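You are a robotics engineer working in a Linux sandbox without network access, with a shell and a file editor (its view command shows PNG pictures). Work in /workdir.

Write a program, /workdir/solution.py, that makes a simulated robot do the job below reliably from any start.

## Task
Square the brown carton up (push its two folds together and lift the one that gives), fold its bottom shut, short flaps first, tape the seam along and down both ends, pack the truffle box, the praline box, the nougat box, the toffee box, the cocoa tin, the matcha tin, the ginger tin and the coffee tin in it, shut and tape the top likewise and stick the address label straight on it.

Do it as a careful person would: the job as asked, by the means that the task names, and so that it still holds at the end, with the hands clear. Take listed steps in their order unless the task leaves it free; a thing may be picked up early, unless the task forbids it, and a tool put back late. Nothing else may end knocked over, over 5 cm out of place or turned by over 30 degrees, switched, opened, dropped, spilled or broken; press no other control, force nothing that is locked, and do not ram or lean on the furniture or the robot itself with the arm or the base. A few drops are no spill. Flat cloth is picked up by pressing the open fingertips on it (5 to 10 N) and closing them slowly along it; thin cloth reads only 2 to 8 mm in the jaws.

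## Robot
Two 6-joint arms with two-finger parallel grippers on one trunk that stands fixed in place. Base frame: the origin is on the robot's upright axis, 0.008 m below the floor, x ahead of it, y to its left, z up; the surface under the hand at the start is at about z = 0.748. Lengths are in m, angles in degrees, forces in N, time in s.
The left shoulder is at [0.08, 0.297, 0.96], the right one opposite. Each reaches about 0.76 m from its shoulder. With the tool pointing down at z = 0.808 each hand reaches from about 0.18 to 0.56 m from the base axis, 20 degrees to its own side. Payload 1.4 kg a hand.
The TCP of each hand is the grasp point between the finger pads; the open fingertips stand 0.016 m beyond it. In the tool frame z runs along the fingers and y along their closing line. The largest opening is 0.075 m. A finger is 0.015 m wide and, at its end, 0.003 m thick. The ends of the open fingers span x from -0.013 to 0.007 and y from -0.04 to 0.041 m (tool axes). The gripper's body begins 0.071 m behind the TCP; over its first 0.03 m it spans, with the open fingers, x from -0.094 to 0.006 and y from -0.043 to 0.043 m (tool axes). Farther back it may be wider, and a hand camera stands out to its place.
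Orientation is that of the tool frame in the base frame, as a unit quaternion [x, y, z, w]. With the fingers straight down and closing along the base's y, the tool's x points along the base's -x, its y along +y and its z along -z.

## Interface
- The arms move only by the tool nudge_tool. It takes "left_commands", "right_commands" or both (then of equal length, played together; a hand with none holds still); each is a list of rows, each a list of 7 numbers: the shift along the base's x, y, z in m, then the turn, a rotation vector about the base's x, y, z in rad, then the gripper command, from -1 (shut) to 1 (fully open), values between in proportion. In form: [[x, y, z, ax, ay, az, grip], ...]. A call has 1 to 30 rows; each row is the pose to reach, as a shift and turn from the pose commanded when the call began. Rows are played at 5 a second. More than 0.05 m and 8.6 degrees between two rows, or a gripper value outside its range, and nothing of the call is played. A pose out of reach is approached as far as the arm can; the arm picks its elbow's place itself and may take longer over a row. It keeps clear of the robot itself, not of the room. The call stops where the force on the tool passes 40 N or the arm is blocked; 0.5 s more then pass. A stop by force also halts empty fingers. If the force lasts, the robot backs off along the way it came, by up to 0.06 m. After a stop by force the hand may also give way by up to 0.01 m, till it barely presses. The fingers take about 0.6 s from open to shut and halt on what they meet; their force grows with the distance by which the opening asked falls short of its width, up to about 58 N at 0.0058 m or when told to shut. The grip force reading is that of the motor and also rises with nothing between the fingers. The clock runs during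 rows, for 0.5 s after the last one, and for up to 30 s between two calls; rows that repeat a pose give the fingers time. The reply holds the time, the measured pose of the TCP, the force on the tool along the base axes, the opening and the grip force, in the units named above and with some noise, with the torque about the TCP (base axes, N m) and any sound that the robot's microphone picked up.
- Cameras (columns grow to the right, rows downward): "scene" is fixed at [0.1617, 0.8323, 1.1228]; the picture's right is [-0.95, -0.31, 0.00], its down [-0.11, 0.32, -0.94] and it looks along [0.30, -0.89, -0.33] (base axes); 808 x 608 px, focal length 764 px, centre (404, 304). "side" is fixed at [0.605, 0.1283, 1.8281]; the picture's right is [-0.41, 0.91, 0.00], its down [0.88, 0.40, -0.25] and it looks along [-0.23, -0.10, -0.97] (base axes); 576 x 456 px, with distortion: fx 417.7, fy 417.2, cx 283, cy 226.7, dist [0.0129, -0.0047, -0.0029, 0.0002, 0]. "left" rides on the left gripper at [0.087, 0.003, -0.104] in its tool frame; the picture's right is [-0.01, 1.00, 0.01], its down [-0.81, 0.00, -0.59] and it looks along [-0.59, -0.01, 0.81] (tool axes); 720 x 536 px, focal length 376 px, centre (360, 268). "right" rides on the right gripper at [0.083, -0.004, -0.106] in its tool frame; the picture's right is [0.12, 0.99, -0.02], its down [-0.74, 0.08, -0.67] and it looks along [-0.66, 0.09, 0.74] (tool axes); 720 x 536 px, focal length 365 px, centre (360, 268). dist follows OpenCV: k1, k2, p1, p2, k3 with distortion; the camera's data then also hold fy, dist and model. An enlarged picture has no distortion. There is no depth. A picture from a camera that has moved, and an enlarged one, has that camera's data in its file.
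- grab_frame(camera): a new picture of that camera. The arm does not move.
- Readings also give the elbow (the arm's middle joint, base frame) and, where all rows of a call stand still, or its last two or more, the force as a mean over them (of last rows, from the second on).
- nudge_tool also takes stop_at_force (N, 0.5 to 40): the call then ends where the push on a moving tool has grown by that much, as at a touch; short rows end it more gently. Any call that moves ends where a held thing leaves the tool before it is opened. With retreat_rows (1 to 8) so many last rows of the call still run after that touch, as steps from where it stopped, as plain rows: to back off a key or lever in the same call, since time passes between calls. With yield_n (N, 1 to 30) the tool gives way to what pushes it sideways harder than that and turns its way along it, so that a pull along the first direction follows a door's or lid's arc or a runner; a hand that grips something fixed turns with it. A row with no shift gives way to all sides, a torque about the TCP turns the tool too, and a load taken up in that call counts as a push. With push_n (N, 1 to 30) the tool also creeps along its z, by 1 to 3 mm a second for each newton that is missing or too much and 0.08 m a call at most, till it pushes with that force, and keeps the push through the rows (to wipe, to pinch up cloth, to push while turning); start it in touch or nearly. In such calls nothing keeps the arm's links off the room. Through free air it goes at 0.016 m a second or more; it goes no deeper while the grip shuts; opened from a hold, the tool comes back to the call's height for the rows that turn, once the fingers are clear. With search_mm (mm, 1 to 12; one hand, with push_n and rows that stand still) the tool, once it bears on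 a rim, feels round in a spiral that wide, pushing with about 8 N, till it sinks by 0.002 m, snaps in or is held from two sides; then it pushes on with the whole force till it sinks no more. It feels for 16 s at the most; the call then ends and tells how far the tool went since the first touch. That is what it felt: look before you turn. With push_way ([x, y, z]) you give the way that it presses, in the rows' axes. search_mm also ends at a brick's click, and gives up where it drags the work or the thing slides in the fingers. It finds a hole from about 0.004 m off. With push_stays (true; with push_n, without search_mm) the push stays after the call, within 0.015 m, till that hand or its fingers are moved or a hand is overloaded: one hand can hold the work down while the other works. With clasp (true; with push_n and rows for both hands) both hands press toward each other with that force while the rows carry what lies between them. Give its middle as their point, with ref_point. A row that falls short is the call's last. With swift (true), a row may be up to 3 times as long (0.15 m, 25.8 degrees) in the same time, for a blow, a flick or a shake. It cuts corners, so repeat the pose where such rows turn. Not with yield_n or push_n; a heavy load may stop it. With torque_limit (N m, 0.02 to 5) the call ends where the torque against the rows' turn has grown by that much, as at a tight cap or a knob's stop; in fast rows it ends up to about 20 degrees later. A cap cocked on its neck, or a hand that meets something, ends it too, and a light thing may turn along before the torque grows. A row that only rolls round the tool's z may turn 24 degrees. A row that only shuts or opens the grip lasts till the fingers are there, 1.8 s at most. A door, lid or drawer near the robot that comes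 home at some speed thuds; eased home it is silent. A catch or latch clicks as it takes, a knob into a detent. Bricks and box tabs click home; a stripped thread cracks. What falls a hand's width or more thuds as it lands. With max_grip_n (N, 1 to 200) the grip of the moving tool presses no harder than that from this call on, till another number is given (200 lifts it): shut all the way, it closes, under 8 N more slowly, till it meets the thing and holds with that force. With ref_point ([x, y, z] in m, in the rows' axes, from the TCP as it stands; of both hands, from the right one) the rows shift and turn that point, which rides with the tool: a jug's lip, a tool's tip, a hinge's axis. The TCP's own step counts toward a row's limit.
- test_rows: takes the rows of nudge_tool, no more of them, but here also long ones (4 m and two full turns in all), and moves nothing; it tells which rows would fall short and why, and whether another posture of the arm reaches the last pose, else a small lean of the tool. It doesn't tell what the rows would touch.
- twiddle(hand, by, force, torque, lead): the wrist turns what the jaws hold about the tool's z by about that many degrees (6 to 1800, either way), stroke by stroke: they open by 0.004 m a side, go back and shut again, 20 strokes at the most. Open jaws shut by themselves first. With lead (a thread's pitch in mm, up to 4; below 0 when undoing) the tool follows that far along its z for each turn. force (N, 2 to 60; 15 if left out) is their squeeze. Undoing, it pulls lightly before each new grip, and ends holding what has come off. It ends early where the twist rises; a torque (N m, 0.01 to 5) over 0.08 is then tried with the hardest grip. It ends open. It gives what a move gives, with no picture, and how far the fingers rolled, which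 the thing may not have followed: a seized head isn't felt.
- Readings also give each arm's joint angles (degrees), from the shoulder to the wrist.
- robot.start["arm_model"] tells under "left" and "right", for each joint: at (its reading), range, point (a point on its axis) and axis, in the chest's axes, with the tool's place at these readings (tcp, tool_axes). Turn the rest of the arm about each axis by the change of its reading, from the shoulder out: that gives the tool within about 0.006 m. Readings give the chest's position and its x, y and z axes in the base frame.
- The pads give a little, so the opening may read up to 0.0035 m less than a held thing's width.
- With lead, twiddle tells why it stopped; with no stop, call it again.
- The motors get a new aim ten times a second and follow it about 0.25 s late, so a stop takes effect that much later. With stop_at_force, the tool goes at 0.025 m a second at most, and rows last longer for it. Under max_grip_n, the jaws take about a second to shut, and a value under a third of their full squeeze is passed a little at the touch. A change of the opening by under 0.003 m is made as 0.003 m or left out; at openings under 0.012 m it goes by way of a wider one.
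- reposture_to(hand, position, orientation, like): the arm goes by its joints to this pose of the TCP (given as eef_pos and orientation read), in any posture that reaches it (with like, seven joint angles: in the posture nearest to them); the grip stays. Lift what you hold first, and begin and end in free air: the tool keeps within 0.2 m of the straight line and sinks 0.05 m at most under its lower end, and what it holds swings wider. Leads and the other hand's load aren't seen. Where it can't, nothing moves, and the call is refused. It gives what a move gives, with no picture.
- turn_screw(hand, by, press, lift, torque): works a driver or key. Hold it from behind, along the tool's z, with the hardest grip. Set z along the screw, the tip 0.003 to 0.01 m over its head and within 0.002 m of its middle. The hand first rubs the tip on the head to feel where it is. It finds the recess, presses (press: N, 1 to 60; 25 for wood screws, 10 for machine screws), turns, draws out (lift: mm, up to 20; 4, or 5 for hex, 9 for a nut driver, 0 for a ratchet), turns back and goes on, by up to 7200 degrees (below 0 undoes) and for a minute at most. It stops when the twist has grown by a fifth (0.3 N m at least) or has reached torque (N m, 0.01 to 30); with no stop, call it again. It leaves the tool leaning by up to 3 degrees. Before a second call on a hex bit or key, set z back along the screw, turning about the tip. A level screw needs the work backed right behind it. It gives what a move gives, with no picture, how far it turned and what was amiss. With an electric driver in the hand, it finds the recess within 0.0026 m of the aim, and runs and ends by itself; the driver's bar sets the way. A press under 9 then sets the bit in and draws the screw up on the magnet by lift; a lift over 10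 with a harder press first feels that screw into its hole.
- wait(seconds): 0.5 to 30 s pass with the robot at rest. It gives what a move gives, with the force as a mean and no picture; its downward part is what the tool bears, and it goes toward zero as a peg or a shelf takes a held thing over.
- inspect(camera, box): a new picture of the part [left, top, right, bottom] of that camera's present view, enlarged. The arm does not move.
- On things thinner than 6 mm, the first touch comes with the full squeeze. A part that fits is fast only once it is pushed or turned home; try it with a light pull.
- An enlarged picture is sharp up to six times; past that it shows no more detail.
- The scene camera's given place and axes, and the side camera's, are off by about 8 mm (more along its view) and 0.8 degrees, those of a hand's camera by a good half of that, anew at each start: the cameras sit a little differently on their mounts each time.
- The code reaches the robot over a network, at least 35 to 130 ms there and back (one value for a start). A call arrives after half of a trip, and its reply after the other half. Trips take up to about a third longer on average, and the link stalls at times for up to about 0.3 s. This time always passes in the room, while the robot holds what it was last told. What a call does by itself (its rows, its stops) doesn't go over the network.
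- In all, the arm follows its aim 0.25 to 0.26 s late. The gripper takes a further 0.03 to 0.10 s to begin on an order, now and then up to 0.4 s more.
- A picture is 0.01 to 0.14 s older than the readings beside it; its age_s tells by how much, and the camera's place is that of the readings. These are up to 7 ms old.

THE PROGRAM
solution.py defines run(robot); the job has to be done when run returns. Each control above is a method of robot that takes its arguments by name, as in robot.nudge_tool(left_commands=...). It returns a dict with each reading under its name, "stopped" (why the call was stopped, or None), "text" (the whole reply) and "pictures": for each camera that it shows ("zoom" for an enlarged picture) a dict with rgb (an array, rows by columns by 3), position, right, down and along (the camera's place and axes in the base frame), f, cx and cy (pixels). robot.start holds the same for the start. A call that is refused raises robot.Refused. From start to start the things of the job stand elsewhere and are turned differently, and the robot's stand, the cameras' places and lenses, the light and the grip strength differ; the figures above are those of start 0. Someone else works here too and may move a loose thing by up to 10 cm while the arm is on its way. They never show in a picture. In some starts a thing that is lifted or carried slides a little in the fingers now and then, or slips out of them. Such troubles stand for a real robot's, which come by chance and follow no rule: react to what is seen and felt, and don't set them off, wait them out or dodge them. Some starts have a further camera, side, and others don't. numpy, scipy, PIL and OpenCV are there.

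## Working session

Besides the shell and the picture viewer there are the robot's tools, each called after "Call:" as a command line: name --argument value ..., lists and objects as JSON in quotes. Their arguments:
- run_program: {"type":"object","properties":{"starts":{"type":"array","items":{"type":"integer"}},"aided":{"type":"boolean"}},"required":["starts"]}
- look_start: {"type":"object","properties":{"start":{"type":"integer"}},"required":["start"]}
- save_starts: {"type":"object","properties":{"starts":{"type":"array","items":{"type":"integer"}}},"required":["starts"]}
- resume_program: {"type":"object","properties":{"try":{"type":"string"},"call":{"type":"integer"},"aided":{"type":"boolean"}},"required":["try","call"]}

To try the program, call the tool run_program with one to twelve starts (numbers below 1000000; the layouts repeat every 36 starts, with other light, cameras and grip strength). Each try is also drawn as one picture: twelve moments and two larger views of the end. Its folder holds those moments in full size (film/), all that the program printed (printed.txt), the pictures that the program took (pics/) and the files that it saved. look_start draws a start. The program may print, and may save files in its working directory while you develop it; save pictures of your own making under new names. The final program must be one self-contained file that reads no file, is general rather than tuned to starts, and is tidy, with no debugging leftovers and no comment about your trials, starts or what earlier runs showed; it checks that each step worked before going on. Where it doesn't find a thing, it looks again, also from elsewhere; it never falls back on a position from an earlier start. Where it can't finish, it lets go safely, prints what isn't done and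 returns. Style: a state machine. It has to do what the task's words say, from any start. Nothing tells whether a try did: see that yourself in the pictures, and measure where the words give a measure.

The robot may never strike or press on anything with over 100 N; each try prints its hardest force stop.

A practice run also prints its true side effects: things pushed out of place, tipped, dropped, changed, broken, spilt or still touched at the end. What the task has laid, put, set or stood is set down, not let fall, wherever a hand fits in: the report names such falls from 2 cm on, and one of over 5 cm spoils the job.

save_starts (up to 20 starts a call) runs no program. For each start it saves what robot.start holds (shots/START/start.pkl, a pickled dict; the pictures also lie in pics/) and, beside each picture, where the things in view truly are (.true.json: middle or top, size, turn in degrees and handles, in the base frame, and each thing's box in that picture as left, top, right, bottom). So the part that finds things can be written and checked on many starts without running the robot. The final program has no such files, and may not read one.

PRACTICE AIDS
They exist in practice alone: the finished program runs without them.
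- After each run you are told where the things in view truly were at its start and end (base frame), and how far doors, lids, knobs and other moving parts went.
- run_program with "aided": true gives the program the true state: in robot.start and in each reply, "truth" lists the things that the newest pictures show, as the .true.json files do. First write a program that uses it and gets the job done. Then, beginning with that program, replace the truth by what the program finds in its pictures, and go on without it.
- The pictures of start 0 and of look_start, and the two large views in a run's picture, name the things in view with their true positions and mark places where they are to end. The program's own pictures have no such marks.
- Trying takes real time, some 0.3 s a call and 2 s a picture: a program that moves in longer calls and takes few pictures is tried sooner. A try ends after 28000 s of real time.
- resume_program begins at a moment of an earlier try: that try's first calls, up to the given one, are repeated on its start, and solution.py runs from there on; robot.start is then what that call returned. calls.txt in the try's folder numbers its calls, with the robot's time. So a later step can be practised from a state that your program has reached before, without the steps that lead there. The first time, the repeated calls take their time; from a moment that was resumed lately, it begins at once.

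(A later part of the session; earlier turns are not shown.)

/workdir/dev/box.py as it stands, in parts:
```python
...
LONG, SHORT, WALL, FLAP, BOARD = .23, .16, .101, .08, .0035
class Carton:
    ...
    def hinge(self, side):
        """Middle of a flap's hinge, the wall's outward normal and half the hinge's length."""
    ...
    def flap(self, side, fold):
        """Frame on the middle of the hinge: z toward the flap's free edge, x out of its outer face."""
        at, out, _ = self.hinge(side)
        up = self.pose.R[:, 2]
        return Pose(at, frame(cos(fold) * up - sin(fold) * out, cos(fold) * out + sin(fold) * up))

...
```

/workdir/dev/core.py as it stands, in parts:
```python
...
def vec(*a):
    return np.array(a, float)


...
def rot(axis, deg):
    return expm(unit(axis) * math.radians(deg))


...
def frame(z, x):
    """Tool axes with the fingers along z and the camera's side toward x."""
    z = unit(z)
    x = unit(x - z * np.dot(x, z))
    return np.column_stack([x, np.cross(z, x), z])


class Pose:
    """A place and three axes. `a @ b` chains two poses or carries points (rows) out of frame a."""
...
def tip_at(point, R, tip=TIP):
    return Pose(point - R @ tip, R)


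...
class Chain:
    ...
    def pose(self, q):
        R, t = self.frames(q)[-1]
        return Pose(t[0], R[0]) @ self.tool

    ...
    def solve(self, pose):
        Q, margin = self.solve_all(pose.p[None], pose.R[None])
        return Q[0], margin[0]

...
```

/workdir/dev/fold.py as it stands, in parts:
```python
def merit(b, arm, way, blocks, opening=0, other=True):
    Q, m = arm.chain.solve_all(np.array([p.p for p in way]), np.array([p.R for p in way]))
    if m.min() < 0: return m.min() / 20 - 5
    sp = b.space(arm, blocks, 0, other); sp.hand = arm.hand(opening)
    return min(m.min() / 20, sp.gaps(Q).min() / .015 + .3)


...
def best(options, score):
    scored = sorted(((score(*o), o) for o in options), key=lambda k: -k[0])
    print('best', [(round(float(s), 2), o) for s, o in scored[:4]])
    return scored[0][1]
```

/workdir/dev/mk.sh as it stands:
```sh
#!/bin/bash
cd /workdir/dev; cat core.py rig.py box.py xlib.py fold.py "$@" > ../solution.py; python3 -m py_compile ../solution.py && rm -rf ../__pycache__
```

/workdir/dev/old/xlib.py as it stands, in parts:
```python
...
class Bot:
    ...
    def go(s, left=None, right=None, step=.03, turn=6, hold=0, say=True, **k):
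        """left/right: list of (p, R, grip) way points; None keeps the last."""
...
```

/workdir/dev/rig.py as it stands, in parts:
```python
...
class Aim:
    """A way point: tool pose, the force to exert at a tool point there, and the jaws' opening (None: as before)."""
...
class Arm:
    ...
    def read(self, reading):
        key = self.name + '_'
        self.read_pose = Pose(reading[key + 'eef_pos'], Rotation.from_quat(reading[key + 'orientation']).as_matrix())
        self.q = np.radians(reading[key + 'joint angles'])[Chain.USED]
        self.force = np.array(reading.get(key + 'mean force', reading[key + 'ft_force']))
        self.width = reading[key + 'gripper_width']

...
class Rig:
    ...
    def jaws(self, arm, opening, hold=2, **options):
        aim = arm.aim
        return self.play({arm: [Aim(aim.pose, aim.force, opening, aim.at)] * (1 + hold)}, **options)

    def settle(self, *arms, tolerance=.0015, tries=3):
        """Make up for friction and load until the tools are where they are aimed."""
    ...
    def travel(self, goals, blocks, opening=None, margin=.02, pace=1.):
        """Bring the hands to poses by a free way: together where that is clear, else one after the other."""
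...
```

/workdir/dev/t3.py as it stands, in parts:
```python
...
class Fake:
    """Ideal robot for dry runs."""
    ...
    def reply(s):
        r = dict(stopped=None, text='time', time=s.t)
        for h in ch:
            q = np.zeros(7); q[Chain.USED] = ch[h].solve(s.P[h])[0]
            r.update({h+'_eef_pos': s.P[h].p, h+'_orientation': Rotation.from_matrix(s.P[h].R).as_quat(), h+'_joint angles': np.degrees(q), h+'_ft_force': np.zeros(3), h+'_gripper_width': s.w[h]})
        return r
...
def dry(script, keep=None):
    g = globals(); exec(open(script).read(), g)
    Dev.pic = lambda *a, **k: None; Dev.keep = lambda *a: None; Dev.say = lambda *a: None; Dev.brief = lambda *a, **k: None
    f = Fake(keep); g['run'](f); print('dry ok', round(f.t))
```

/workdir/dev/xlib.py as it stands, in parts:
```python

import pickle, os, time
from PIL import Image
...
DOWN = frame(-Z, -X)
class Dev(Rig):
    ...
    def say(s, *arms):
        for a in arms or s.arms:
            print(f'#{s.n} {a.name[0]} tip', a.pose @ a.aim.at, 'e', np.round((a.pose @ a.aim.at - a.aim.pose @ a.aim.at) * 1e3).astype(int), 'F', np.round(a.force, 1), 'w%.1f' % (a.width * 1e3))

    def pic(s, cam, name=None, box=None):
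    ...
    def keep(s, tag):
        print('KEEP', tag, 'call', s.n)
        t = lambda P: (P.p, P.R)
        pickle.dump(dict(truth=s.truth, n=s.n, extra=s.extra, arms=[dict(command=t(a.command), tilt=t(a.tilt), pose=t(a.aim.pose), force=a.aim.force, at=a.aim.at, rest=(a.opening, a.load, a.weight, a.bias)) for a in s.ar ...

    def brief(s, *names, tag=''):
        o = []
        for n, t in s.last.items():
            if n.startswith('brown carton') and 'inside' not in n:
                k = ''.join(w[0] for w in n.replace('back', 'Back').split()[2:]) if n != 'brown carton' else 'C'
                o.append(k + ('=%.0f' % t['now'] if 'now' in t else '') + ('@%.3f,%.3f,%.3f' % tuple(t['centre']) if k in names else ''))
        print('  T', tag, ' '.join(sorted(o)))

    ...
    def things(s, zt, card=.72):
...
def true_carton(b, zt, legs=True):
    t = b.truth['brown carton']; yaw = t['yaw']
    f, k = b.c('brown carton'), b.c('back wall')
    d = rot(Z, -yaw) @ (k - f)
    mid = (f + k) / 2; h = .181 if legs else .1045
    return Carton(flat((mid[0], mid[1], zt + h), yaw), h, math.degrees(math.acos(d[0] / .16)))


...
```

```bash
cd /workdir/runs; cat 023_start0/printed.txt | cut -c1-200; echo; cat 033_start0/printed.txt | cut -c1-200;  echo; cat 034_start0/printed.txt | cut -c1-200; echo; cat 028_start0/printed.txt | cut -c1-200
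```

```text
  T  C@0.385,-0.010,0.749 lbf=-0 ltf=1 lw=77@0.387,0.089,0.830 rtf=-0 rw=77@0.383,-0.144,0.829
#75 l tip [ 0.2941 -0.0463  0.9252] e [-2 -5  4] F [-0.3 -0.3 -1.1] w2.9
  T  Bbf=-12 Bw=105@0.389,-0.048,0.913 C@0.376,-0.007,0.755 fbf=-0 lbf=-0 rbf=-0
KEEP pinched call 76
#77 l tip [ 0.3198 -0.1116  0.9774] e [ 2 -2  4] F [-0.   3.6 -0.1] w2.9
  T  Bbf=-10 Bw=115@0.403,-0.090,0.932 C@0.332,-0.038,0.794 fbf=-0 lbf=-0 rbf=-0
#79 l tip [ 0.3385 -0.1593  1.0096] e [1 1 3] F [-0.5  4.4 -1.2] w2.9
  T  Bbf=-8 Bw=121@0.394,-0.119,0.937 C@0.276,-0.099,0.826 fbf=-0 rbf=-0 rw=59
#81 l tip [ 0.3509 -0.1631  1.0251] e [2 1 3] F [ 0.2  5.3 -2.2] w2.9
  T  Bbf=-8 Bw=122@0.385,-0.118,0.939 C@0.253,-0.138,0.844 fbf=-0 rbf=-0 rw=58
#83 l tip [ 0.3988 -0.1027  1.0219] e [-4 -2 -9] F [ 2.9 -5.3  0.8] w2.9
  T  Bbf=-2 Bw=110@0.407,-0.086,0.920 C@0.268,-0.159,0.874 fbf=-0 lbf=-0 rbf=-0
#85 l tip [ 0.4561 -0.0344  1.0014] e [-4 -3 -9] F [ 2.8 -2.7  0.2] w2.9
  T  Bbf=-2 Bw=110@0.453,-0.033,0.898 C@0.311,-0.111,0.882 fbf=-0 lbf=-0 rbf=-0
#87 l tip [0.4904 0.002  0.9829] e [-5 -8  7] F [ 1.  -1.8  2.8] w2.9
  T  Bbf=1 Bw=110@0.481,-0.004,0.880 C@0.338,-0.084,0.885 fbf=-0 lbf=-0 rbf=-0
KEEP stood call 88
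  T  Bbf=0 Bw=110@0.480,-0.006,0.879 C@0.338,-0.086,0.879 fbf=-0 lbf=-0 rbf=-0
  T  Bbf=0 Bw=110@0.480,-0.006,0.879 C@0.338,-0.086,0.879 fbf=-0 lbf=-0 rbf=-0
KEEP free call 92

#92 r tip [ 0.4942 -0.1058  0.9678] e [3 1 3] F [1.7 1.1 1.3] w2.5
-0.02 #93 r tip [ 0.4915 -0.1164  0.968 ] e [ 5 -3  7] F [-1.4 -3.7 -0.6] w7.6
  T (50, 45, 0.008) Bbf=-1 Bw=95 C@0.362,-0.116,0.880 fbf=-0 lbf=-0 rbf=40 rw=85
-0.29 #95 r tip [ 0.4927 -0.1169  0.9703] e [ 9 -6 14] F [ 0.8 -2.3  1.4] w24.8
  T (58, 38, 0.025) Bbf=-1 Bw=96 C@0.360,-0.114,0.880 fbf=-0 lbf=-0 rbf=34 rw=84
-0.5 #97 r tip [ 0.4925 -0.1144  0.9684] e [13 -7 22] F [-1.6 -4.2  1.2] w40.0
  T (70, 28, 0.04) Bbf=-1 Bw=96 C@0.359,-0.113,0.880 fbf=-0 lbf=-0 rbf=31 rw=84
0.09 #99 r tip [ 0.4973 -0.1121  0.9609] e [20 -7 27] F [-1.6 -3.4  2.7] w40.0
  T (85, 15, 0.04) Bbf=-1 Bw=96 C@0.360,-0.112,0.879 fbf=-0 lbf=-0 rbf=31 rw=84
0.38 #101 r tip [ 0.5026 -0.1136  0.9529] e [25 -8 32] F [-0.7 -3.2  4.1] w40.0
  T (100, 8, 0.04) Bbf=-1 Bw=96 C@0.360,-0.112,0.879 fbf=-0 lbf=-0 rbf=31 rw=84
  T  Bbf=-2 Bw=98 C@0.353,-0.108,0.879 fbf=-0 lbf=-0 rbf=28 rw=82
KEEP pre call 104
right right 0.36 [(1.0, 0.04), (1.0, 0.04), (1.0, 0.04), (1.0, 0.04), (0.8, 0.04), (0.6, 0.04)] [(78, 40, -62), (78, 40, -62), (78, 40, -62), (78, 40, -62), (60, 30, -66), (40, 30, -67)]
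#110 r tip [ 0.5532 -0.1039  0.992 ] e [ 54 -30  55] F [ 2.1 -9.3 13.7] w2.5
  T (1, 2) Bbf=6 Bw=50 C@0.507,-0.137,0.884 fbf=-25 lbf=-2 rbf=37
#112 r tip [ 0.5551 -0.0729  0.9879] e [50  6 91] F [-4.2 -7.6 16.2] w2.5
  T (3, 4) Bbf=13 Bw=59 C@0.505,-0.123,0.895 fbf=-28 lbf=-4 rbf=46
#114 r tip [ 0.5547 -0.0894  0.9954] e [46 -7 32] F [ 0.3 -4.7  5. ] w2.9
  T (3, 2, 1) Bbf=9 Bw=55 C@0.505,-0.130,0.891 fbf=-25 lbf=-3 rbf=39
#116 r tip [ 0.5546 -0.0495  0.9845] e [ 37  40 104] F [-8.6 -4.2 18.4] w2.5
  T (2, 3, 4, 5) Bbf=19 Bw=67 C@0.498,-0.114,0.908 fbf=-27 lbf=-5 rbf=53
#118 r tip [ 0.5494 -0.0844  0.9946] e [40 -2 32] F [-0.6 -4.6  4. ] w4.0
  T (4, 3, 2, 1) Bbf=10 Bw=59 C@0.498,-0.130,0.893 fbf=-24 lbf=-3 rbf=42
KEEP right call 119

#92 r tip [ 0.4943 -0.1068  0.9674] e [4 0 2] F [1.4 0.2 1.2] w2.5
-0.02 #93 r tip [ 0.4886 -0.1138  0.9635] e [1 1 0] F [-0.7 -4.2  0.4] w4.3
  T (47, 45, 0.004, 0.5) Bbf=-0 Bw=94 C@0.363,-0.119,0.883 fbf=-0 lbf=-0 rbf=44 rw=86
-0.08 #95 r tip [ 0.4867 -0.1121  0.9613] e [0 2 0] F [ 1.4 -4.2  4.5] w8.6
  T (50, 45, 0.008) Bbf=-1 Bw=95 C@0.361,-0.117,0.880 fbf=-0 lbf=-0 rbf=44 rw=85
-0.3 #97 r tip [ 0.4845 -0.1103  0.9584] e [1 1 3] F [ 2.1 -2.9  4.7] w25.2
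  T (58, 38, 0.025) Bbf=-1 Bw=95 C@0.359,-0.114,0.879 fbf=-0 lbf=-0 rbf=44 rw=85
-0.48   !! 99 None ['right hand out of reach, approached as far as the arm can: row 2 (row 2: the arm would meet the other arm; short by 0.011 m and 7.0 degrees)', 'the right forearm leant on somethin
#99 r tip [ 0.4775 -0.0906  0.9511] e [0 0 0] F [-1.  -4.9  5.1] w40.7
  T (70, 28, 0.04) Bbf=-1 Bw=95 C@0.358,-0.114,0.879 fbf=-0 lbf=-0 rbf=42 rw=85
0.05   !! 101 None ['right hand out of reach, approached as far as the arm can: row 1 (row 1: the arm would meet the other arm; short by 0.017 m and 7.0 degrees)']
#101 r tip [ 0.4774 -0.0906  0.9512] e [0 0 0] F [ 0.1 -2.1  4.1] w40.7
  T (85, 15, 0.04) Bbf=-1 Bw=95 C@0.358,-0.114,0.879 fbf=-0 lbf=-0 rbf=42 rw=85
0.3   !! 103 None ['right hand out of reach, approached as far as the arm can: row 1 (row 1: the arm would meet the other arm; short by 0.015 m and 6.0 degrees)']
#103 r tip [ 0.4774 -0.0906  0.9512] e [0 0 0] F [ 1.8 -3.   4.4] w40.7
  T (100, 8, 0.04) Bbf=-1 Bw=95 C@0.358,-0.114,0.879 fbf=-0 lbf=-0 rbf=42 rw=85
  !! 105 None ['right hand out of reach, approached as far as the arm can: row 1 (row 1: the arm would meet the other arm; short by 0.005 m and 6.0 degrees)']
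  T  Bbf=-1 Bw=95 C@0.358,-0.114,0.879 fbf=-0 lbf=-0 rbf=42 rw=85
KEEP pre call 106
right right 0.35 [(1.0, 0.04), (1.0, 0.04), (1.0, 0.04), (1.0, 0.04), (0.8, 0.04), (0.6, 0.04)] [(78, 40, -62), (78, 40, -62), (78, 40, -62), (78, 40, -62), (60, 30, -66), (40, 30, -67)]
#112 r tip [ 0.55   -0.1009  0.964 ] e [ 51 -28  27] F [ 7.9 -8.6 16.5] w3.6
  T (1, 2) Bbf=8 C@0.484,-0.144,0.892 fbf=-24 lbf=-3 rbf=37 rw=127
#114 r tip [ 0.5542 -0.0808  0.962 ] e [49 -2 65] F [-2.1 -3.4 18.9] w2.9
  T (3, 4) Bbf=16 C@0.477,-0.133,0.908 fbf=-26 lbf=-6 rbf=46 rw=119
#116 r tip [ 0.5533 -0.1197  0.9773] e [ 16 -12  -6] F [ 1.6 -4.4 -1.9] w3.6
  T (3, 2, 1, 0) Bbf=8 C@0.489,-0.155,0.898 fbf=-23 lbf=-4 rbf=31 rw=135
#118 r tip [ 0.5545 -0.079   0.9615] e [37 10 81] F [-6.7  0.9 18. ] w2.9
  T (1, 2, 3, 4, 5) Bbf=21 C@0.469,-0.130,0.915 fbf=-29 lbf=-6 rbf=53 rw=114
#120 r tip [ 0.5527 -0.1136  0.979 ] e [15 -6 -4] F [ 6.2 -2.5  0.3] w3.6
  T (4, 3, 2, 1, 0) Bbf=12 C@0.483,-0.157,0.907 fbf=-25 lbf=-6 rbf=35 rw=132
KEEP right call 121

[ 0.4295 -0.0635  0.929 ] 88.42788554564815
#107 l tip [ 0.3391 -0.0056  0.973 ] e [-11  10  -2] F [-3.8  3.4 -0.6] w0.0
#107 r tip [ 0.5041 -0.1444  0.9855] e [14 -9  9] F [-2.4 -3.2 -1.2] w0.0
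  T 30 Bbf=-2 C@0.364,-0.146,0.879 lbf=10 lw=72 rbf=12 rw=72
#109 l tip [ 0.3544 -0.0232  0.9641] e [-12   7   8] F [-6.2  5.9 -0.1] w0.0
#109 r tip [ 0.496  -0.1318  0.9845] e [ 23 -12  26] F [-1.9 -4.6  2.8] w0.0
  T 60 Bbf=-7 C@0.342,-0.158,0.879 fbf=-6 lbf=11 lw=50 rbf=13 rw=50
#111 l tip [ 0.3651 -0.0421  0.9566] e [-8 -6 27] F [-3.9  2.1  7.6] w0.0
#111 r tip [ 0.4985 -0.1235  0.9752] e [ 33 -11  44] F [ 0.2 -4.5  9. ] w0.0
  T 90 Bbf=-12 C@0.341,-0.153,0.879 fbf=-9 lbf=13 lw=39 rbf=16 rw=39
#113 l tip [0.3314 0.0058 0.978 ] e [ 2  2 -3] F [ 1.9 -2.   0.9] w0.0
#113 r tip [ 0.5103 -0.1513  0.9819] e [0 3 1] F [2.4 1.  1.2] w0.0
  T 0 Bbf=-10 C@0.327,-0.140,0.881 lbf=6 lw=60 rbf=4 rw=60
  !! 115 None ['right hand out of reach, approached as far as the arm can: row 16 (row 16: joint 4 at its end (1 is at the shoulder); short by 0.007 m and 1.0 degrees)']
#115 l tip [ 0.3792 -0.0462  0.9464] e [0 0 0] F [-6.3  5.2  8.6] w0.0
#115 r tip [ 0.4888 -0.121   0.9435] e [0 0 0] F [-2.2 -3.8  5.7] w0.0
  T 120 Bbf=-24 C@0.323,-0.123,0.879 fbf=-5 lbf=7 rbf=25 rw=27
#117 l tip [ 0.3553 -0.016   0.9396] e [  5  -1 -36] F [ 2.6 -1.4  2. ] w0.0
#117 r tip [ 0.4681 -0.1289  0.9421] e [-22   6 -34] F [-0.8 -0.8 -0.4] w0.0
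  T 30 Bbf=-26 C@0.316,-0.120,0.879 fbf=-5 lbf=8 rbf=14 rw=37
  T  Bbf=-26 C@0.316,-0.120,0.879 fbf=-5 lbf=8 rbf=14 rw=37
KEEP f call 119
```

```bash
cd /workdir/dev; cat >> fold.py <<'E'


def edge_way(C, side, cam, lean, off, top=125, start=0, force=7):
    """The fingertips lie across the flap's free edge and press it down along its arc."""
    at, out, half = C.hinge(side); along = np.cross(Z, out)
    R = rot(out, lean) @ frame(-Z, cam * out)
    way = []
    for a in [start] + [a for a in (8, 16, 25, 35, 45, 57, 70, 82, 95, 110, 125, 140) if start + 4 < a <= top]:
        F = C.flap(side, a)
        point = F @ vec(BOARD * (.5 + .5 * min(a / 30, 1)), 0, FLAP - np.interp(a, (55, 95), (0, .012))) + along * off
        if a > 90: point -= out * .01
        way.append(Aim(tip_at(point, R), -Z * force))
    return way


def press_edge(b, arm, C, side, B, top=125, start=0, show=True, offs=None, force=7):
    offs = offs or ((-.045, -.03, 0, .03, .045) if side in ('left', 'right') else (-.06, -.03, 0, .03, .06))
    blocks = B + C.blocks([side])
    o = best(product((1, -1), range(-50, 51, 10), offs), lambda *o: merit(b, arm, [a.pose for a in edge_way(C, side, *o, top, start)], blocks) - abs(o[1]) / 300 - abs(o[2]))
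    way = edge_way(C, side, *o, top, start, force)
    b.travel({arm: way[0].pose + Z * .012}, B + C.blocks(), opening=0); b.settle(arm)
    b.go({arm: way[0]}, speed=.03, hold=1); b.say(arm)
    for i in range(1, len(way), 3):
        for aim in way[i:i + 3]:
            lag = arm.lag(); lag[2] *= i > 3
            arm.bias += .8 * (arm.solve(arm.aim.pose + lag)[0] - arm.solve(arm.aim.pose)[0])
            b.go({arm: aim}, speed=.04, hold=1)
        b.say(arm)
        if show: b.pic('side', f'p{b.n}'); b.brief('C', tag=side)
    return way
E
sed -i 's/^import pickle, os, time/import pickle, os, time\nfrom itertools import product/' xlib.py
cat > e12.py <<'E'

def run(robot):
    b=Dev(robot,'037_start0/held'); L,R=b.arms; zt=.748
    C=true_carton(b,zt); B=b.things(zt)
    b.jaws(L,.04); b.go({L:L.aim.pose+Z*.06}); b.go({L:Aim(L.aim.pose+vec(-.05,.2,0),opening=0),R:Aim(R.aim.pose,opening=0)},hold=2)
    b.pic('side','a'); b.brief('C',tag='free'); C=true_carton(b,zt)
    for arm,side in ((R,'right'),(L,'left')):
        way=press_edge(b,arm,C,side,B)
        arm.bias*=0; b.go({arm:[way[-3].pose,way[-5].pose+Z*.02,way[-7].pose+Z*.05]}); C.folds[side]=65
        b.travel({arm:Pose((.3,.33 if arm is L else -.33,.97),DOWN)},B+C.blocks())
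        b.pic('side',side); b.brief('C',tag='rest'); folds=C.folds; C=true_carton(b,zt); C.folds=folds
        b.keep(side)
E
./q <<'E'
from t3 import *
dry('e12.py','037_start0/held')
E
./mk.sh e12.py
```

```text
best [(0.18, (1, 20, 0.045)), (0.17, (-1, 30, 0.045)), (0.16, (1, 20, 0.03)), (0.16, (1, 30, 0.045))]
best [(-6.65, (-1, -50, 0.03)), (-6.67, (1, 40, 0.045)), (-6.69, (1, 50, 0.045)), (-6.72, (1, 30, 0.045))]Traceback (most recent call last):
  File "<stdin>", line 2, in <module>
  File "/workdir/dev/t3.py", line 35, in dry
    f = Fake(keep); g['run'](f); print('dry ok', round(f.t))
                    ~~~~~~~~^^^
  File "<string>", line 8, in run
  File "<string>", line 751, in press_edge
  File "<string>", line 462, in travel
t3.Trouble: the left hand does not reach [ 0.315 -0.016  1.028]
```

```bash
cd /workdir/dev; sed -i "s/((R,'right'),(L,'left'))/((R,'right'),(R,'left'))/; s/vec(-.05,.2,0)/vec(-.1,.25,0)/" e12.py; ./q <<'E'
from t3 import *
dry('e12.py','037_start0/held')
E
./mk.sh e12.py
```

```text
best [(0.18, (1, 20, 0.045)), (0.17, (-1, 30, 0.045)), (0.16, (1, 20, 0.03)), (0.16, (1, 30, 0.045))]
best [(0.73, (-1, -20, -0.03)), (0.71, (-1, -20, -0.045)), (0.34, (-1, -10, 0)), (0.08, (-1, -30, -0.045))]
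dry ok 63
```

Call:
resume_program --try "037_start0" --call 96 --aided true

```text
start 0: the program ran to its end; ended at 216 s after 47 calls; force stops 0; side effects: none; picture: runs/040_start0/film.png
truly, at the start (base frame, m): brown carton middle [0.387, 0.045, 0.749], turned -89.0 degrees; truffle box middle [0.423, 0.257, 0.766], turned -152.0 degrees; brown carton inside top [0.343, 0.044, 0.831], turned -89.0 degrees; praline box middle [0.328, 0.382, 0.766], turned 79.0 degrees; nougat box middle [0.602, 0.26, 0.766], turned 83.0 degrees; toffee box middle [0.51, 0.197, 0.766], turned -107.0 degrees; cocoa tin middle [0.322, 0.272, 0.766], turned 84.0 degrees; matcha tin middle [0.476, 0.336, 0.766], turned -6.0 degrees; ginger tin middle [0.392, 0.38, 0.766], turned 173.0 degrees; coffee tin middle [0.311, 0.206, 0.766], turned 79.0 degrees; address label middle [0.366, -0.559, 0.823], turned -68.0 degrees; brown carton back bottom flap middle [0.3, -0.117, 0.759], turned to 0.0 degrees (shut 90.0, open 0.0); brown carton front bottom flap middle [0.296, 0.043, 0.749], turned to 0.0 degrees (shut 90.0, open 0.0); brown carton left bottom flap middle [0.299, 0.078, 0.756], turned to 0.0 degrees (shut 90.0, open 0.0); brown carton back wall middle [0.391, -0.115, 0.759], turned to 178.0 degrees (shut 90.0, open 0.0); brown carton left wall middle [0.387, 0.08, 0.756], turned to 2.0 degrees (shut 90.0, open 0.0)
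truly, at the end (base frame, m): brown carton middle [0.372, -0.107, 0.879], turned -40.0 degrees; truffle box middle [0.423, 0.257, 0.766], turned -152.0 degrees; brown carton inside top [0.425, -0.044, 0.924], turned -40.0 degrees; praline box middle [0.328, 0.382, 0.766], turned 79.0 degrees; nougat box middle [0.602, 0.26, 0.766], turned 83.0 degrees; toffee box middle [0.51, 0.197, 0.766], turned -107.0 degrees; cocoa tin middle [0.322, 0.272, 0.766], turned 84.0 degrees; matcha tin middle [0.476, 0.336, 0.766], turned -6.0 degrees; ginger tin middle [0.392, 0.38, 0.766], turned 173.0 degrees; coffee tin middle [0.311, 0.206, 0.766], turned 79.0 degrees; address label middle [0.366, -0.559, 0.823], turned -68.0 degrees; red tape gun middle [0.37, -0.36, 0.777], turned -11.0 degrees; brown carton front bottom flap middle [0.372, -0.107, 0.971], turned to -0.1 degrees (shut 90.0, open 0.0); brown carton left bottom flap middle [0.355, 0.014, 0.96], turned to 32.3 degrees (shut 90.0, open 0.0); brown carton back bottom flap middle [0.484, 0.013, 0.971], turned to -0.3 degrees (shut 90.0, open 0.0); brown carton front top flap middle [0.373, -0.106, 0.788], turned to 1.4 degrees (shut 90.0, open 0.0)
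truly, parts that move: brown carton back bottom flap turns from 90 (shut) to 0 (open) degrees: 0 at the start, -0.4 to 0 on the way, -0.3 at the end; brown carton front bottom flap turns from 90 (shut) to 0 (open) degrees: 0 at the start, -0.1 to 0.9 on the way, -0.1 at the end; brown carton left bottom flap turns from 90 (shut) to 0 (open) degrees: 0 at the start, -0.6 to 66.4 on the way, 32.3 at the end; brown carton back wall turns from 90 (shut) to 0 (open) degrees: 178 at the start, 92.1 to 178 on the way, 93.2 at the end; brown carton left wall turns from 90 (shut) to 0 (open) degrees: 2 at the start, 2 to 87.6 on the way, 86.8 at the end; brown carton right bottom flap turns from 90 (shut) to 0 (open) degrees: -0.1 at the start, -0.4 to 108.2 on the way, 53.5 at the end; brown carton right wall turns from 90 (shut) to 0 (open) degrees: 87.5 at the start, 87.2 to 87.9 on the way, 87.9 at the end; brown carton back top flap turns from 90 (shut) to 0 (open) degrees: 0.9 at the start, 0.9 to 8.1 on the way, 8.1 at the end
  T free Bbf=-0 C@0.373,-0.120,0.879 fbf=1 lbf=-0 rbf=-0 rw=88
best [(0.18, (1, 20, 0.045)), (0.17, (-1, 30, 0.045)), (0.16, (1, 20, 0.03)), (0.16, (1, 30, 0.045))]
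#105 r tip [ 0.5466 -0.105   1.01  ] e [-1 -1  5] F [2.1 0.8 8.8] w0.0
#108 r tip [ 0.5278 -0.0866  1.0071] e [ 4 -5  8] F [ 1.8 -0.9  7.9] w0.0
  T right Bbf=-0 Bw=93 C@0.373,-0.120,0.879 fbf=1 rbf=15 rw=87
#112 r tip [ 0.493  -0.0578  0.9625] e [-7  1 -9] F [-0.6  1.1  4.1] w0.0
  T right Bbf=-0 Bw=93 C@0.376,-0.125,0.879 fbf=1 lbf=-0 rbf=67 rw=87
#116 r tip [ 0.4912 -0.0551  0.921 ] e [ 1 -5 -2] F [-0.4 -0.7  2.4] w0.0
  T right Bbf=-0 Btf=1 Bw=92 C@0.379,-0.128,0.879 fbf=1 rbf=98 rw=88
#119 r tip [ 0.4978 -0.0546  0.8845] e [ 0  2 -5] F [0.6 0.2 1.8] w0.0
  T right Bbf=-0 Btf=1 Bw=92 C@0.389,-0.130,0.879 rbf=60 rtf=1 rw=88
  T rest C@0.389,-0.130,0.879 fbf=1 ftf=1 lbf=-0 rbf=60
KEEP right call 123
best [(0.73, (-1, -20, -0.03)), (0.71, (-1, -20, -0.045)), (0.28, (-1, -10, 0)), (0.08, (-1, -30, -0.045))]
#125 r tip [0.383  0.0276 1.0063] e [-3 -1  1] F [0.8 1.6 9.5] w0.0
#128 r tip [0.4026 0.0011 0.9787] e [ -6  -4 -21] F [-2.2 -1.7 -0.2] w0.0
  T left Bbf=-0 Bw=93 C@0.390,-0.128,0.879 fbf=1 lbf=1 lw=87
#132 r tip [ 0.4319 -0.019   0.9701] e [ 0  1 -2] F [-2.5 -1.9 -0.8] w0.0
  T left Bbf=-0 Bw=93 C@0.390,-0.128,0.879 fbf=1 lbf=-0 lw=87
#136 r tip [ 0.4448 -0.016   0.9476] e [ 4 13 25] F [ 1.9  1.5 13.4] w0.0
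  T left Bbf=-0 Bw=93 C@0.393,-0.124,0.879 fbf=1 lbf=2 lw=87
#139 r tip [ 0.4646 -0.0221  0.9224] e [31  0 33] F [ 3.4 -2.6 18.8] w0.0
  T left Bbf=-0 Btf=8 Bw=92 C@0.367,-0.094,0.902 lbf=66 rbf=53 rw=88
  T rest Bbf=-0 C@0.372,-0.107,0.879 fbf=-0 ftf=1 lbf=32
KEEP left call 143
```

```bash
cd /workdir/dev; python3 - <<'E'
s=open('fold.py').read()
a=s.index("def edge_way"); 
s=s[:a]+'''def edge_way(C, side, cam, lean, off, deep=.045, start=0, force=7, shift=0):
    """The fingertips lie across the flap's free edge and press it down along its arc."""
    at, out, half = C.hinge(side); along = np.cross(Z, out)
    R = rot(out, lean) @ frame(-Z, cam * out)
    way = []
    for a in [start] + [a for a in (6, 13, 22, 32, 42, 52) if start + 4 < a]:
        point = C.flap(side, a) @ vec(BOARD * (.5 + .5 * min(a / 30, 1)), 0, FLAP) + along * off + out * shift
        way.append(Aim(tip_at(point, R), -Z * np.interp(a, (20, 50), (force, 4))))
    point = at - out * .06 + along * off + out * shift
    way += [Aim(tip_at(point + Z * h, R), -Z * 4) for h in np.linspace(min(.03, way[-1].pose.p[2] - at[2] - .03), -deep, 5)]
    return way


def press_edge(b, arm, C, side, B, deep=.045, start=0, show=True, offs=None, force=8, shift=0, cams=(1,)):
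    offs = offs or ((-.045, -.03, 0, .03, .045) if side in ('left', 'right') else (-.06, -.03, 0, .03, .06))
    blocks = B + C.blocks([side])
    o = best(product(cams, range(-50, 51, 10), offs), lambda *o: merit(b, arm, [a.pose for a in edge_way(C, side, *o, deep, start)], blocks) - abs(o[1]) / 300 - abs(o[2]))
    way = edge_way(C, side, *o, deep, start, force, shift)
    b.travel({arm: way[0].pose + Z * .012}, B + C.blocks(), opening=0); b.settle(arm)
    if show: b.pic(arm.name, f'h{b.n}')
    b.go({arm: way[0]}, speed=.03, hold=1); b.say(arm)
    for i in range(1, len(way), 3):
        for aim in way[i:i + 3]:
            lag = arm.lag(); lag[2] *= i > 3
            arm.bias += .8 * (arm.solve(arm.aim.pose + lag)[0] - arm.solve(arm.aim.pose)[0])
            b.go({arm: aim}, speed=.04, hold=1)
        b.say(arm)
        if show: b.pic('side', f'p{b.n}'); b.brief('C', tag=side)
    return way
'''
open('fold.py','w').write(s)
E
cat > e13.py <<'E'

def run(robot):
    b=Dev(robot,'040_start0/right'); L,R=b.arms; zt=.748
    B=b.things(zt); b.go({L:L.aim.pose+vec(0,.1,0)})
    b.pic('side','a'); b.brief('C',tag='free'); C=true_carton(b,zt); C.folds['right']=55
    for arm,side,start in ((R,'left',0),(R,'right',52)):
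        way=press_edge(b,arm,C,side,B,start=start,shift=.003)
        arm.bias*=0; b.go({arm:[way[-1].pose+Z*.09]}); C.folds[side]=70
        b.travel({arm:Pose((.3,.33 if arm is L else -.33,.97),DOWN)},B+C.blocks())
        b.pic('side',side); b.brief('C',tag='rest'); folds=C.folds; C=true_carton(b,zt); C.folds=folds
        b.keep(side)
E
./q <<'E'
from t3 import *
dry('e13.py','040_start0/right')
E
./mk.sh e13.py
```

```text
best [(0.36, (1, -20, -0.03)), (0.34, (1, -20, -0.045)), (0.3, (1, -10, 0)), (-0.03, (1, -10, -0.03))]
best [(-0.0, (1, 10, 0)), (-0.03, (1, 10, 0.03)), (-0.05, (1, 20, 0.03)), (-0.06, (1, 20, 0.045))]
dry ok 47
```

Call:
resume_program --try "040_start0" --call 123 --aided true

```text
start 0: the program ran to its end; ended at 242 s after 40 calls; force stops 0; side effects: none; picture: runs/041_start0/film.png
truly, at the start (base frame, m): brown carton middle [0.387, 0.045, 0.749], turned -89.0 degrees; truffle box middle [0.423, 0.257, 0.766], turned -152.0 degrees; brown carton inside top [0.343, 0.044, 0.831], turned -89.0 degrees; praline box middle [0.328, 0.382, 0.766], turned 79.0 degrees; nougat box middle [0.602, 0.26, 0.766], turned 83.0 degrees; toffee box middle [0.51, 0.197, 0.766], turned -107.0 degrees; cocoa tin middle [0.322, 0.272, 0.766], turned 84.0 degrees; matcha tin middle [0.476, 0.336, 0.766], turned -6.0 degrees; ginger tin middle [0.392, 0.38, 0.766], turned 173.0 degrees; coffee tin middle [0.311, 0.206, 0.766], turned 79.0 degrees; address label middle [0.366, -0.559, 0.823], turned -68.0 degrees; brown carton back bottom flap middle [0.3, -0.117, 0.759], turned to 0.0 degrees (shut 90.0, open 0.0); brown carton front bottom flap middle [0.296, 0.043, 0.749], turned to 0.0 degrees (shut 90.0, open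 0.0); brown carton left bottom flap middle [0.299, 0.078, 0.756], turned to 0.0 degrees (shut 90.0, open 0.0); brown carton back wall middle [0.391, -0.115, 0.759], turned to 178.0 degrees (shut 90.0, open 0.0); brown carton left wall middle [0.387, 0.08, 0.756], turned to 2.0 degrees (shut 90.0, open 0.0)
truly, at the end (base frame, m): brown carton middle [0.382, -0.126, 0.879], turned -43.0 degrees; truffle box middle [0.423, 0.257, 0.766], turned -152.0 degrees; brown carton inside top [0.439, -0.067, 0.924], turned -43.0 degrees; praline box middle [0.328, 0.382, 0.766], turned 79.0 degrees; nougat box middle [0.602, 0.26, 0.766], turned 83.0 degrees; toffee box middle [0.51, 0.197, 0.766], turned -107.0 degrees; cocoa tin middle [0.322, 0.272, 0.766], turned 84.0 degrees; matcha tin middle [0.476, 0.336, 0.766], turned -6.0 degrees; ginger tin middle [0.392, 0.38, 0.766], turned 173.0 degrees; coffee tin middle [0.311, 0.206, 0.766], turned 79.0 degrees; address label middle [0.366, -0.559, 0.823], turned -68.0 degrees; brown carton front bottom flap middle [0.383, -0.126, 0.971], turned to 0.1 degrees (shut 90.0, open 0.0); red tape gun middle [0.37, -0.36, 0.777], turned -11.0 degrees; brown carton front top flap middle [0.383, -0.126, 0.788], turned to 0.1 degrees (shut 90.0, open 0.0); brown carton right bottom flap middle [0.499, -0.122, 0.939], turned to 71.9 degrees (shut 90.0, open 0.0); brown carton right wall middle [0.526, -0.149, 0.879], turned to 87.6 degrees (shut 90.0, open 0.0)
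truly, parts that move: brown carton back bottom flap turns from 90 (shut) to 0 (open) degrees: 0 at the start, -0.4 to 0 on the way, -0.3 at the end; brown carton front bottom flap turns from 90 (shut) to 0 (open) degrees: 0 at the start, 0 to 0.9 on the way, 0.1 at the end; brown carton left bottom flap turns from 90 (shut) to 0 (open) degrees: 0 at the start, -0.6 to 122.8 on the way, 59.5 at the end; brown carton back wall turns from 90 (shut) to 0 (open) degrees: 178 at the start, 92 to 178 on the way, 92.4 at the end; brown carton left wall turns from 90 (shut) to 0 (open) degrees: 2 at the start, 2 to 88 on the way, 88 at the end; brown carton right bottom flap turns from 90 (shut) to 0 (open) degrees: -0.1 at the start, -0.4 to 134.4 on the way, 71.9 at the end; brown carton right wall turns from 90 (shut) to 0 (open) degrees: 87.5 at the start, 87.3 to 87.9 on the way, 87.6 at the end; brown carton back top flap turns from 90 (shut) to 0 (open) degrees: 1.4 at the start, 1.4 to 1.4 on the way, 1.4 at the end
  T free C@0.389,-0.130,0.879 fbf=1 ftf=1 rbf=60 rw=88
best [(0.36, (1, -20, -0.03)), (0.34, (1, -20, -0.045)), (0.3, (1, -10, 0)), (-0.03, (1, -10, -0.03))]
#131 r tip [0.3828 0.0292 1.0104] e [-1 -1  5] F [-1.5 -1.6  8.7] w0.0
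#134 r tip [0.3998 0.0115 1.008 ] e [-4  2  7] F [-2.7  0.3  9. ] w0.0
  T left Bbf=-0 Bw=92 C@0.390,-0.128,0.879 fbf=1 lbf=14 lw=88
#138 r tip [ 0.4292 -0.0161  0.9756] e [ 2 -1 -2] F [ 1.1 -1.5  4.8] w0.0
  T left Bbf=-0 Bw=93 C@0.389,-0.124,0.882 fbf=0 lbf=58 lw=87
#142 r tip [ 0.4253 -0.0131  0.9162] e [-1  1 -2] F [ 0.5 -0.1  2.9] w0.0
  T left Bbf=-0 Bw=92 C@0.378,-0.113,0.879 fbf=0 lbf=103 lw=88
#145 r tip [ 0.4231 -0.0114  0.8799] e [-3  3 -1] F [0.  0.7 3.8] w0.0
  T left Bbf=-0 Bw=92 C@0.379,-0.113,0.879 lbf=123 lw=88 rbf=87
  T rest C@0.373,-0.111,0.879 fbf=0 ftf=0 rbf=60
KEEP left call 149
best [(-0.0, (1, 10, 0)), (-0.03, (1, 10, 0.03)), (-0.05, (1, 20, 0.03)), (-0.06, (1, 20, 0.045))]
#153 r tip [ 0.4658 -0.0911  0.9653] e [ -8  -2 -12] F [0.7 0.2 1.9] w0.0
#156 r tip [ 0.4749 -0.0909  0.9113] e [ 0 -1 -7] F [0.9 1.4 4.6] w0.0
  T right Bbf=-0 Bw=92 C@0.374,-0.111,0.879 fbf=0 rbf=112 rtf=1 rw=88
#159 r tip [ 0.4781 -0.0882  0.8806] e [3 1 0] F [0.  0.4 3.3] w0.0
  T right Bbf=-0 Bw=92 C@0.378,-0.115,0.879 fbf=0 rbf=134 rtf=1 rw=88
  T rest C@0.382,-0.126,0.879 fbf=0 ftf=0 rbf=72 rw=88
KEEP right call 163
```

```bash
cd /workdir/dev
cat > e14.py <<'E'

def run(robot):
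    b=Dev(robot,'041_start0/right'); L,R=b.arms; zt=.748
    B=b.things(zt); b.go({R:R.aim.pose+vec(-.03,-.07,0)})
    b.pic('side','a'); b.brief('C',tag='free'); C=true_carton(b,zt); C.folds.update(right=70,left=60)
    for arm,side,start in ((L,'back',0),(L,'front',0)):
        way=press_edge(b,arm,C,side,B,deep=0,start=start,shift=.003,force=10)
        b.pic('scene',side+'d'); b.brief('C')
        arm.bias*=0; b.go({arm:[way[-1].pose+Z*.09]}); C.folds[side]=45
        b.travel({arm:Pose((.28,.3,.99),DOWN)},B+C.blocks())
        b.pic('side',side); b.brief('C',tag='rest'); folds=C.folds; C=true_carton(b,zt); C.folds=folds
        b.keep(side)
E
./q <<'E'
from t3 import *
dry('e14.py','041_start0/right')
E
./mk.sh e14.py
```

```text
best [(-0.0, (1, -30, 0)), (-0.03, (1, -30, -0.03)), (-0.16, (1, -40, -0.03)), (-0.31, (1, -30, 0.06))]
best [(-0.87, (1, 30, 0)), (-0.9, (1, 30, -0.03)), (-0.9, (1, 30, 0.03)), (-0.93, (1, 30, -0.06))]
dry ok 49
```

Call:
resume_program --try "041_start0" --call 163 --aided true

```text
start 0: the program crashed; ended at 272 s after 26 calls; force stops 1, the hardest at 78 N; side effects: none; picture: runs/042_start0/film.png
truly, at the start (base frame, m): brown carton middle [0.387, 0.045, 0.749], turned -89.0 degrees; truffle box middle [0.423, 0.257, 0.766], turned -152.0 degrees; brown carton inside top [0.343, 0.044, 0.831], turned -89.0 degrees; praline box middle [0.328, 0.382, 0.766], turned 79.0 degrees; nougat box middle [0.602, 0.26, 0.766], turned 83.0 degrees; toffee box middle [0.51, 0.197, 0.766], turned -107.0 degrees; cocoa tin middle [0.322, 0.272, 0.766], turned 84.0 degrees; matcha tin middle [0.476, 0.336, 0.766], turned -6.0 degrees; ginger tin middle [0.392, 0.38, 0.766], turned 173.0 degrees; coffee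 tin middle [0.311, 0.206, 0.766], turned 79.0 degrees; address label middle [0.366, -0.559, 0.823], turned -68.0 degrees; brown carton back bottom flap middle [0.3, -0.117, 0.759], turned to 0.0 degrees (shut 90.0, open 0.0); brown carton front bottom flap middle [0.296, 0.043, 0.749], turned to 0.0 degrees (shut 90.0, open 0.0); brown carton left bottom flap middle [0.299, 0.078, 0.756], turned to 0.0 degrees (shut 90.0, open 0.0); brown carton back wall middle [0.391, -0.115, 0.759], turned to 178.0 degrees (shut 90.0, open 0.0); brown carton left wall middle [0.387, 0.08, 0.756], turned to 2.0 degrees (shut 90.0, open 0.0)
truly, at the end (base frame, m): brown carton middle [0.451, 0.077, 0.95], turned 10.0 degrees; truffle box middle [0.423, 0.257, 0.766], turned -152.0 degrees; brown carton inside top [0.435, 0.168, 0.94], turned 10.0 degrees; praline box middle [0.328, 0.382, 0.766], turned 79.0 degrees; nougat box middle [0.602, 0.26, 0.766], turned 83.0 degrees; toffee box middle [0.507, 0.205, 0.766], turned -104.0 degrees; cocoa tin middle [0.322, 0.272, 0.766], turned 84.0 degrees; matcha tin middle [0.476, 0.336, 0.766], turned -6.0 degrees; ginger tin middle [0.392, 0.38, 0.766], turned 173.0 degrees; coffee tin middle [0.311, 0.206, 0.766], turned 79.0 degrees; address label middle [0.366, -0.559, 0.823], turned -68.0 degrees; brown carton back bottom flap middle [0.426, 0.262, 0.931], turned to -0.6 degrees (shut 90.0, open 0.0); brown carton left bottom flap middle [0.359, 0.164, 0.956], turned to 66.2 degrees (shut 90.0, open 0.0); brown carton left wall middle [0.328, 0.124, 0.903], turned to 87.4 degrees (shut 90.0, open 0.0); brown carton back wall middle [0.435, 0.211, 0.857], turned to 92.6 degrees (shut 90.0, open 0.0); red tape gun middle [0.37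, -0.36, 0.777], turned -11.0 degrees
truly, parts that move: brown carton back bottom flap turns from 90 (shut) to 0 (open) degrees: 0 at the start, -0.6 to 5.9 on the way, -0.6 at the end; brown carton front bottom flap turns from 90 (shut) to 0 (open) degrees: 0 at the start, 0 to 0.9 on the way, 0.1 at the end; brown carton left bottom flap turns from 90 (shut) to 0 (open) degrees: 0 at the start, -0.6 to 122.8 on the way, 66.2 at the end; brown carton back wall turns from 90 (shut) to 0 (open) degrees: 178 at the start, 90.8 to 178 on the way, 92.6 at the end; brown carton left wall turns from 90 (shut) to 0 (open) degrees: 2 at the start, 2 to 88 on the way, 87.4 at the end; brown carton front top flap turns from 90 (shut) to 0 (open) degrees: 1.3 at the start, 0.1 to 1.3 on the way, 0.1 at the end; brown carton right bottom flap turns from 90 (shut) to 0 (open) degrees: 59.6 at the start, 59.6 to 134.4 on the way, 71 at the end; brown carton right wall turns from 90 (shut) to 0 (open) degrees: 87.6 at the start, 87.6 to 87.9 on the way, 87.6 at the end
  T free C@0.382,-0.126,0.879 fbf=0 ftf=0 rbf=72
best [(-0.0, (1, -30, 0)), (-0.03, (1, -30, -0.03)), (-0.16, (1, -40, -0.03)), (-0.31, (1, -30, 0.06))]
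#170 l tip [ 0.4952 -0.0023  1.0031] e [-7  8 -6] F [-4.   2.5  6.6] w0.0
#173 l tip [ 0.4892 -0.0257  1.0039] e [7 5 0] F [ 1.2  3.4 10.9] w0.0
  T back Bbf=4 Bw=92 C@0.385,-0.143,0.879 fbf=0 lbf=60 rbf=72
#177 l tip [ 0.4702 -0.0661  1.003 ] e [ 11 -10  22] F [ 2.9 -0.5  8.8] w0.0
  T back Bbf=6 Bw=91 C@0.368,-0.181,0.879 fbf=0 lbf=60 rbf=72
#181 l tip [ 0.4711 -0.0672  0.9916] e [ 11 -12  48] F [ 0.5  1.7 18. ] w0.0
  T back Bbf=6 Bw=91 C@0.368,-0.181,0.879 fbf=0 lbf=60 rbf=72
  !! 183 stopped in row 3 (left hand): the force on the tool passed its limit at 78 N (the readings are from after the stop); the commanded pose is now the measured one ['stops so far: 1, the hardest at 78 N', 'stopped in row 3 (left hand): the force on the tool passed its limit at 78 N (the readings are from after the stop); the commanded pose is now the measured one']
  !! 184 None ['stops so far: 1, the hardest at 78 N']
#184 l tip [ 0.4516 -0.0469  0.9135] e [ -8   8 -15] F [-0.9 -0.7  4. ] w0.0
  T back Bbf=1 Btf=-1 Bw=92 C@0.363,-0.167,0.900 lbf=109 lw=88
  T  Bbf=1 Btf=-1 Bw=92 C@0.363,-0.167,0.900 lbf=110 lw=88
  !! 187 None ['stops so far: 1, the hardest at 78 N']
  !! 188 None ['stops so far: 1, the hardest at 78 N']
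  T rest Bbf=-1 Bw=93 C@0.451,0.077,0.950 lbf=66 lw=87
KEEP back call 189
best [(-5.43, (1, 50, 0.06)), (-5.5, (1, 10, 0.03)), (-5.5, (1, 20, 0.06)), (-5.53, (1, 40, 0.06))]
Traceback (most recent call last):
  File "solution.py", line 768, in run
    way=press_edge(b,arm,C,side,B,deep=0,start=start,shift=.003,force=10)
  File "solution.py", line 751, in press_edge
    b.travel({arm: way[0].pose + Z * .012}, B + C.blocks(), opening=0); b.settle(arm)
    ~~~~~~~~^^^^^^^^^^^^^^^^^^^^^^^^^^^^^^^^^^^^^^^^^^^^^^^^^^^^^^^^^^
  File "solution.py", line 462, in travel
    raise Trouble(f'the {arm.name} hand does not reach {np.round(pose.p, 3)}')
<run_path>.Trouble: the left hand does not reach [0.502 0.065 1.031]
```

```bash
cd /workdir/dev
cat >> fold.py <<'E'


def squeeze_way(C, side, cam, lean, tilt, off, deep=.03):
    at, out, half = C.hinge(side); along = np.cross(Z, out)
    R = rot(out, lean) @ rot(along, tilt) @ frame(-Z, cam * along)
    return [tip_at(at + along * off - out * h + Z * z, R) for h, z in ((.012, .05), (.012, 0), (.012, -deep), (.003, -deep))]


def squeeze(b, arm, C, side, B, widths=(.05, .03, .02, .012)):
    blocks = B + C.blocks([side])
    o = best(product((1, -1), range(-40, 41, 10), (-10, 0, 10), (-.04, -.02, 0, .02, .04)), lambda *o: merit(b, arm, squeeze_way(C, side, *o), blocks, .075) - abs(o[1]) / 300 - abs(o[2]) / 100 - abs(o[3]))
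    way = squeeze_way(C, side, *o)
    b.travel({arm: way[0]}, B + C.blocks(), opening=.075); b.settle(arm)
    b.go({arm: [Aim(w, -Z * 3) for w in way[1:3]]}, speed=.05, hold=1); b.say(arm); b.pic('side', f'q{b.n}'); b.brief('C')
    for w in widths:
        b.go({arm: Aim(way[3], opening=w)}, hold=4); b.say(arm); print('  grip', b.reply[arm.name + '_gripper_force']); b.pic('side', f'q{b.n}'); b.brief('C'); b.pic(arm.name, f'h{b.n}'); b.brief('C')
    b.go({arm: [Aim(way[2], opening=.075), way[1], way[0]]}, speed=.03)
E
cat > e15.py <<'E'

def run(robot):
    b=Dev(robot,'041_start0/right'); L,R=b.arms; zt=.748
    B=b.things(zt)
    b.pic('side','a'); b.brief('C',tag='free'); C=true_carton(b,zt); C.folds.update(right=70,left=60)
    for arm,side in ((R,'right'),(R,'left')):
        squeeze(b,arm,C,side,B); C.folds[side]=85
        b.travel({arm:Pose((.27,-.36,.97),DOWN)},B+C.blocks())
        b.pic('side',side); b.brief('C',tag='rest'); folds=C.folds; C=true_carton(b,zt); C.folds=folds
        b.keep(side)
E
./q <<'E'
from t3 import *
_r=Fake.reply
Fake.reply=lambda s: dict(_r(s),right_gripper_force=0,left_gripper_force=0)
dry('e15.py','041_start0/right')
E
./mk.sh e15.py
```

```text
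best [(0.28, (-1, 10, -10, -0.04)), (0.17, (-1, 20, 0, -0.02)), (0.07, (-1, 10, -10, -0.02)), (0.04, (-1, 20, 10, -0.02))]
  grip 0
  grip 0
  grip 0
  grip 0
best [(0.47, (1, -10, 0, 0.02)), (0.33, (1, -10, 10, 0.02)), (0.29, (1, -10, -10, 0.02)), (0.27, (1, -20, 10, 0.02))]
  grip 0
  grip 0
  grip 0
  grip 0
dry ok 39
```

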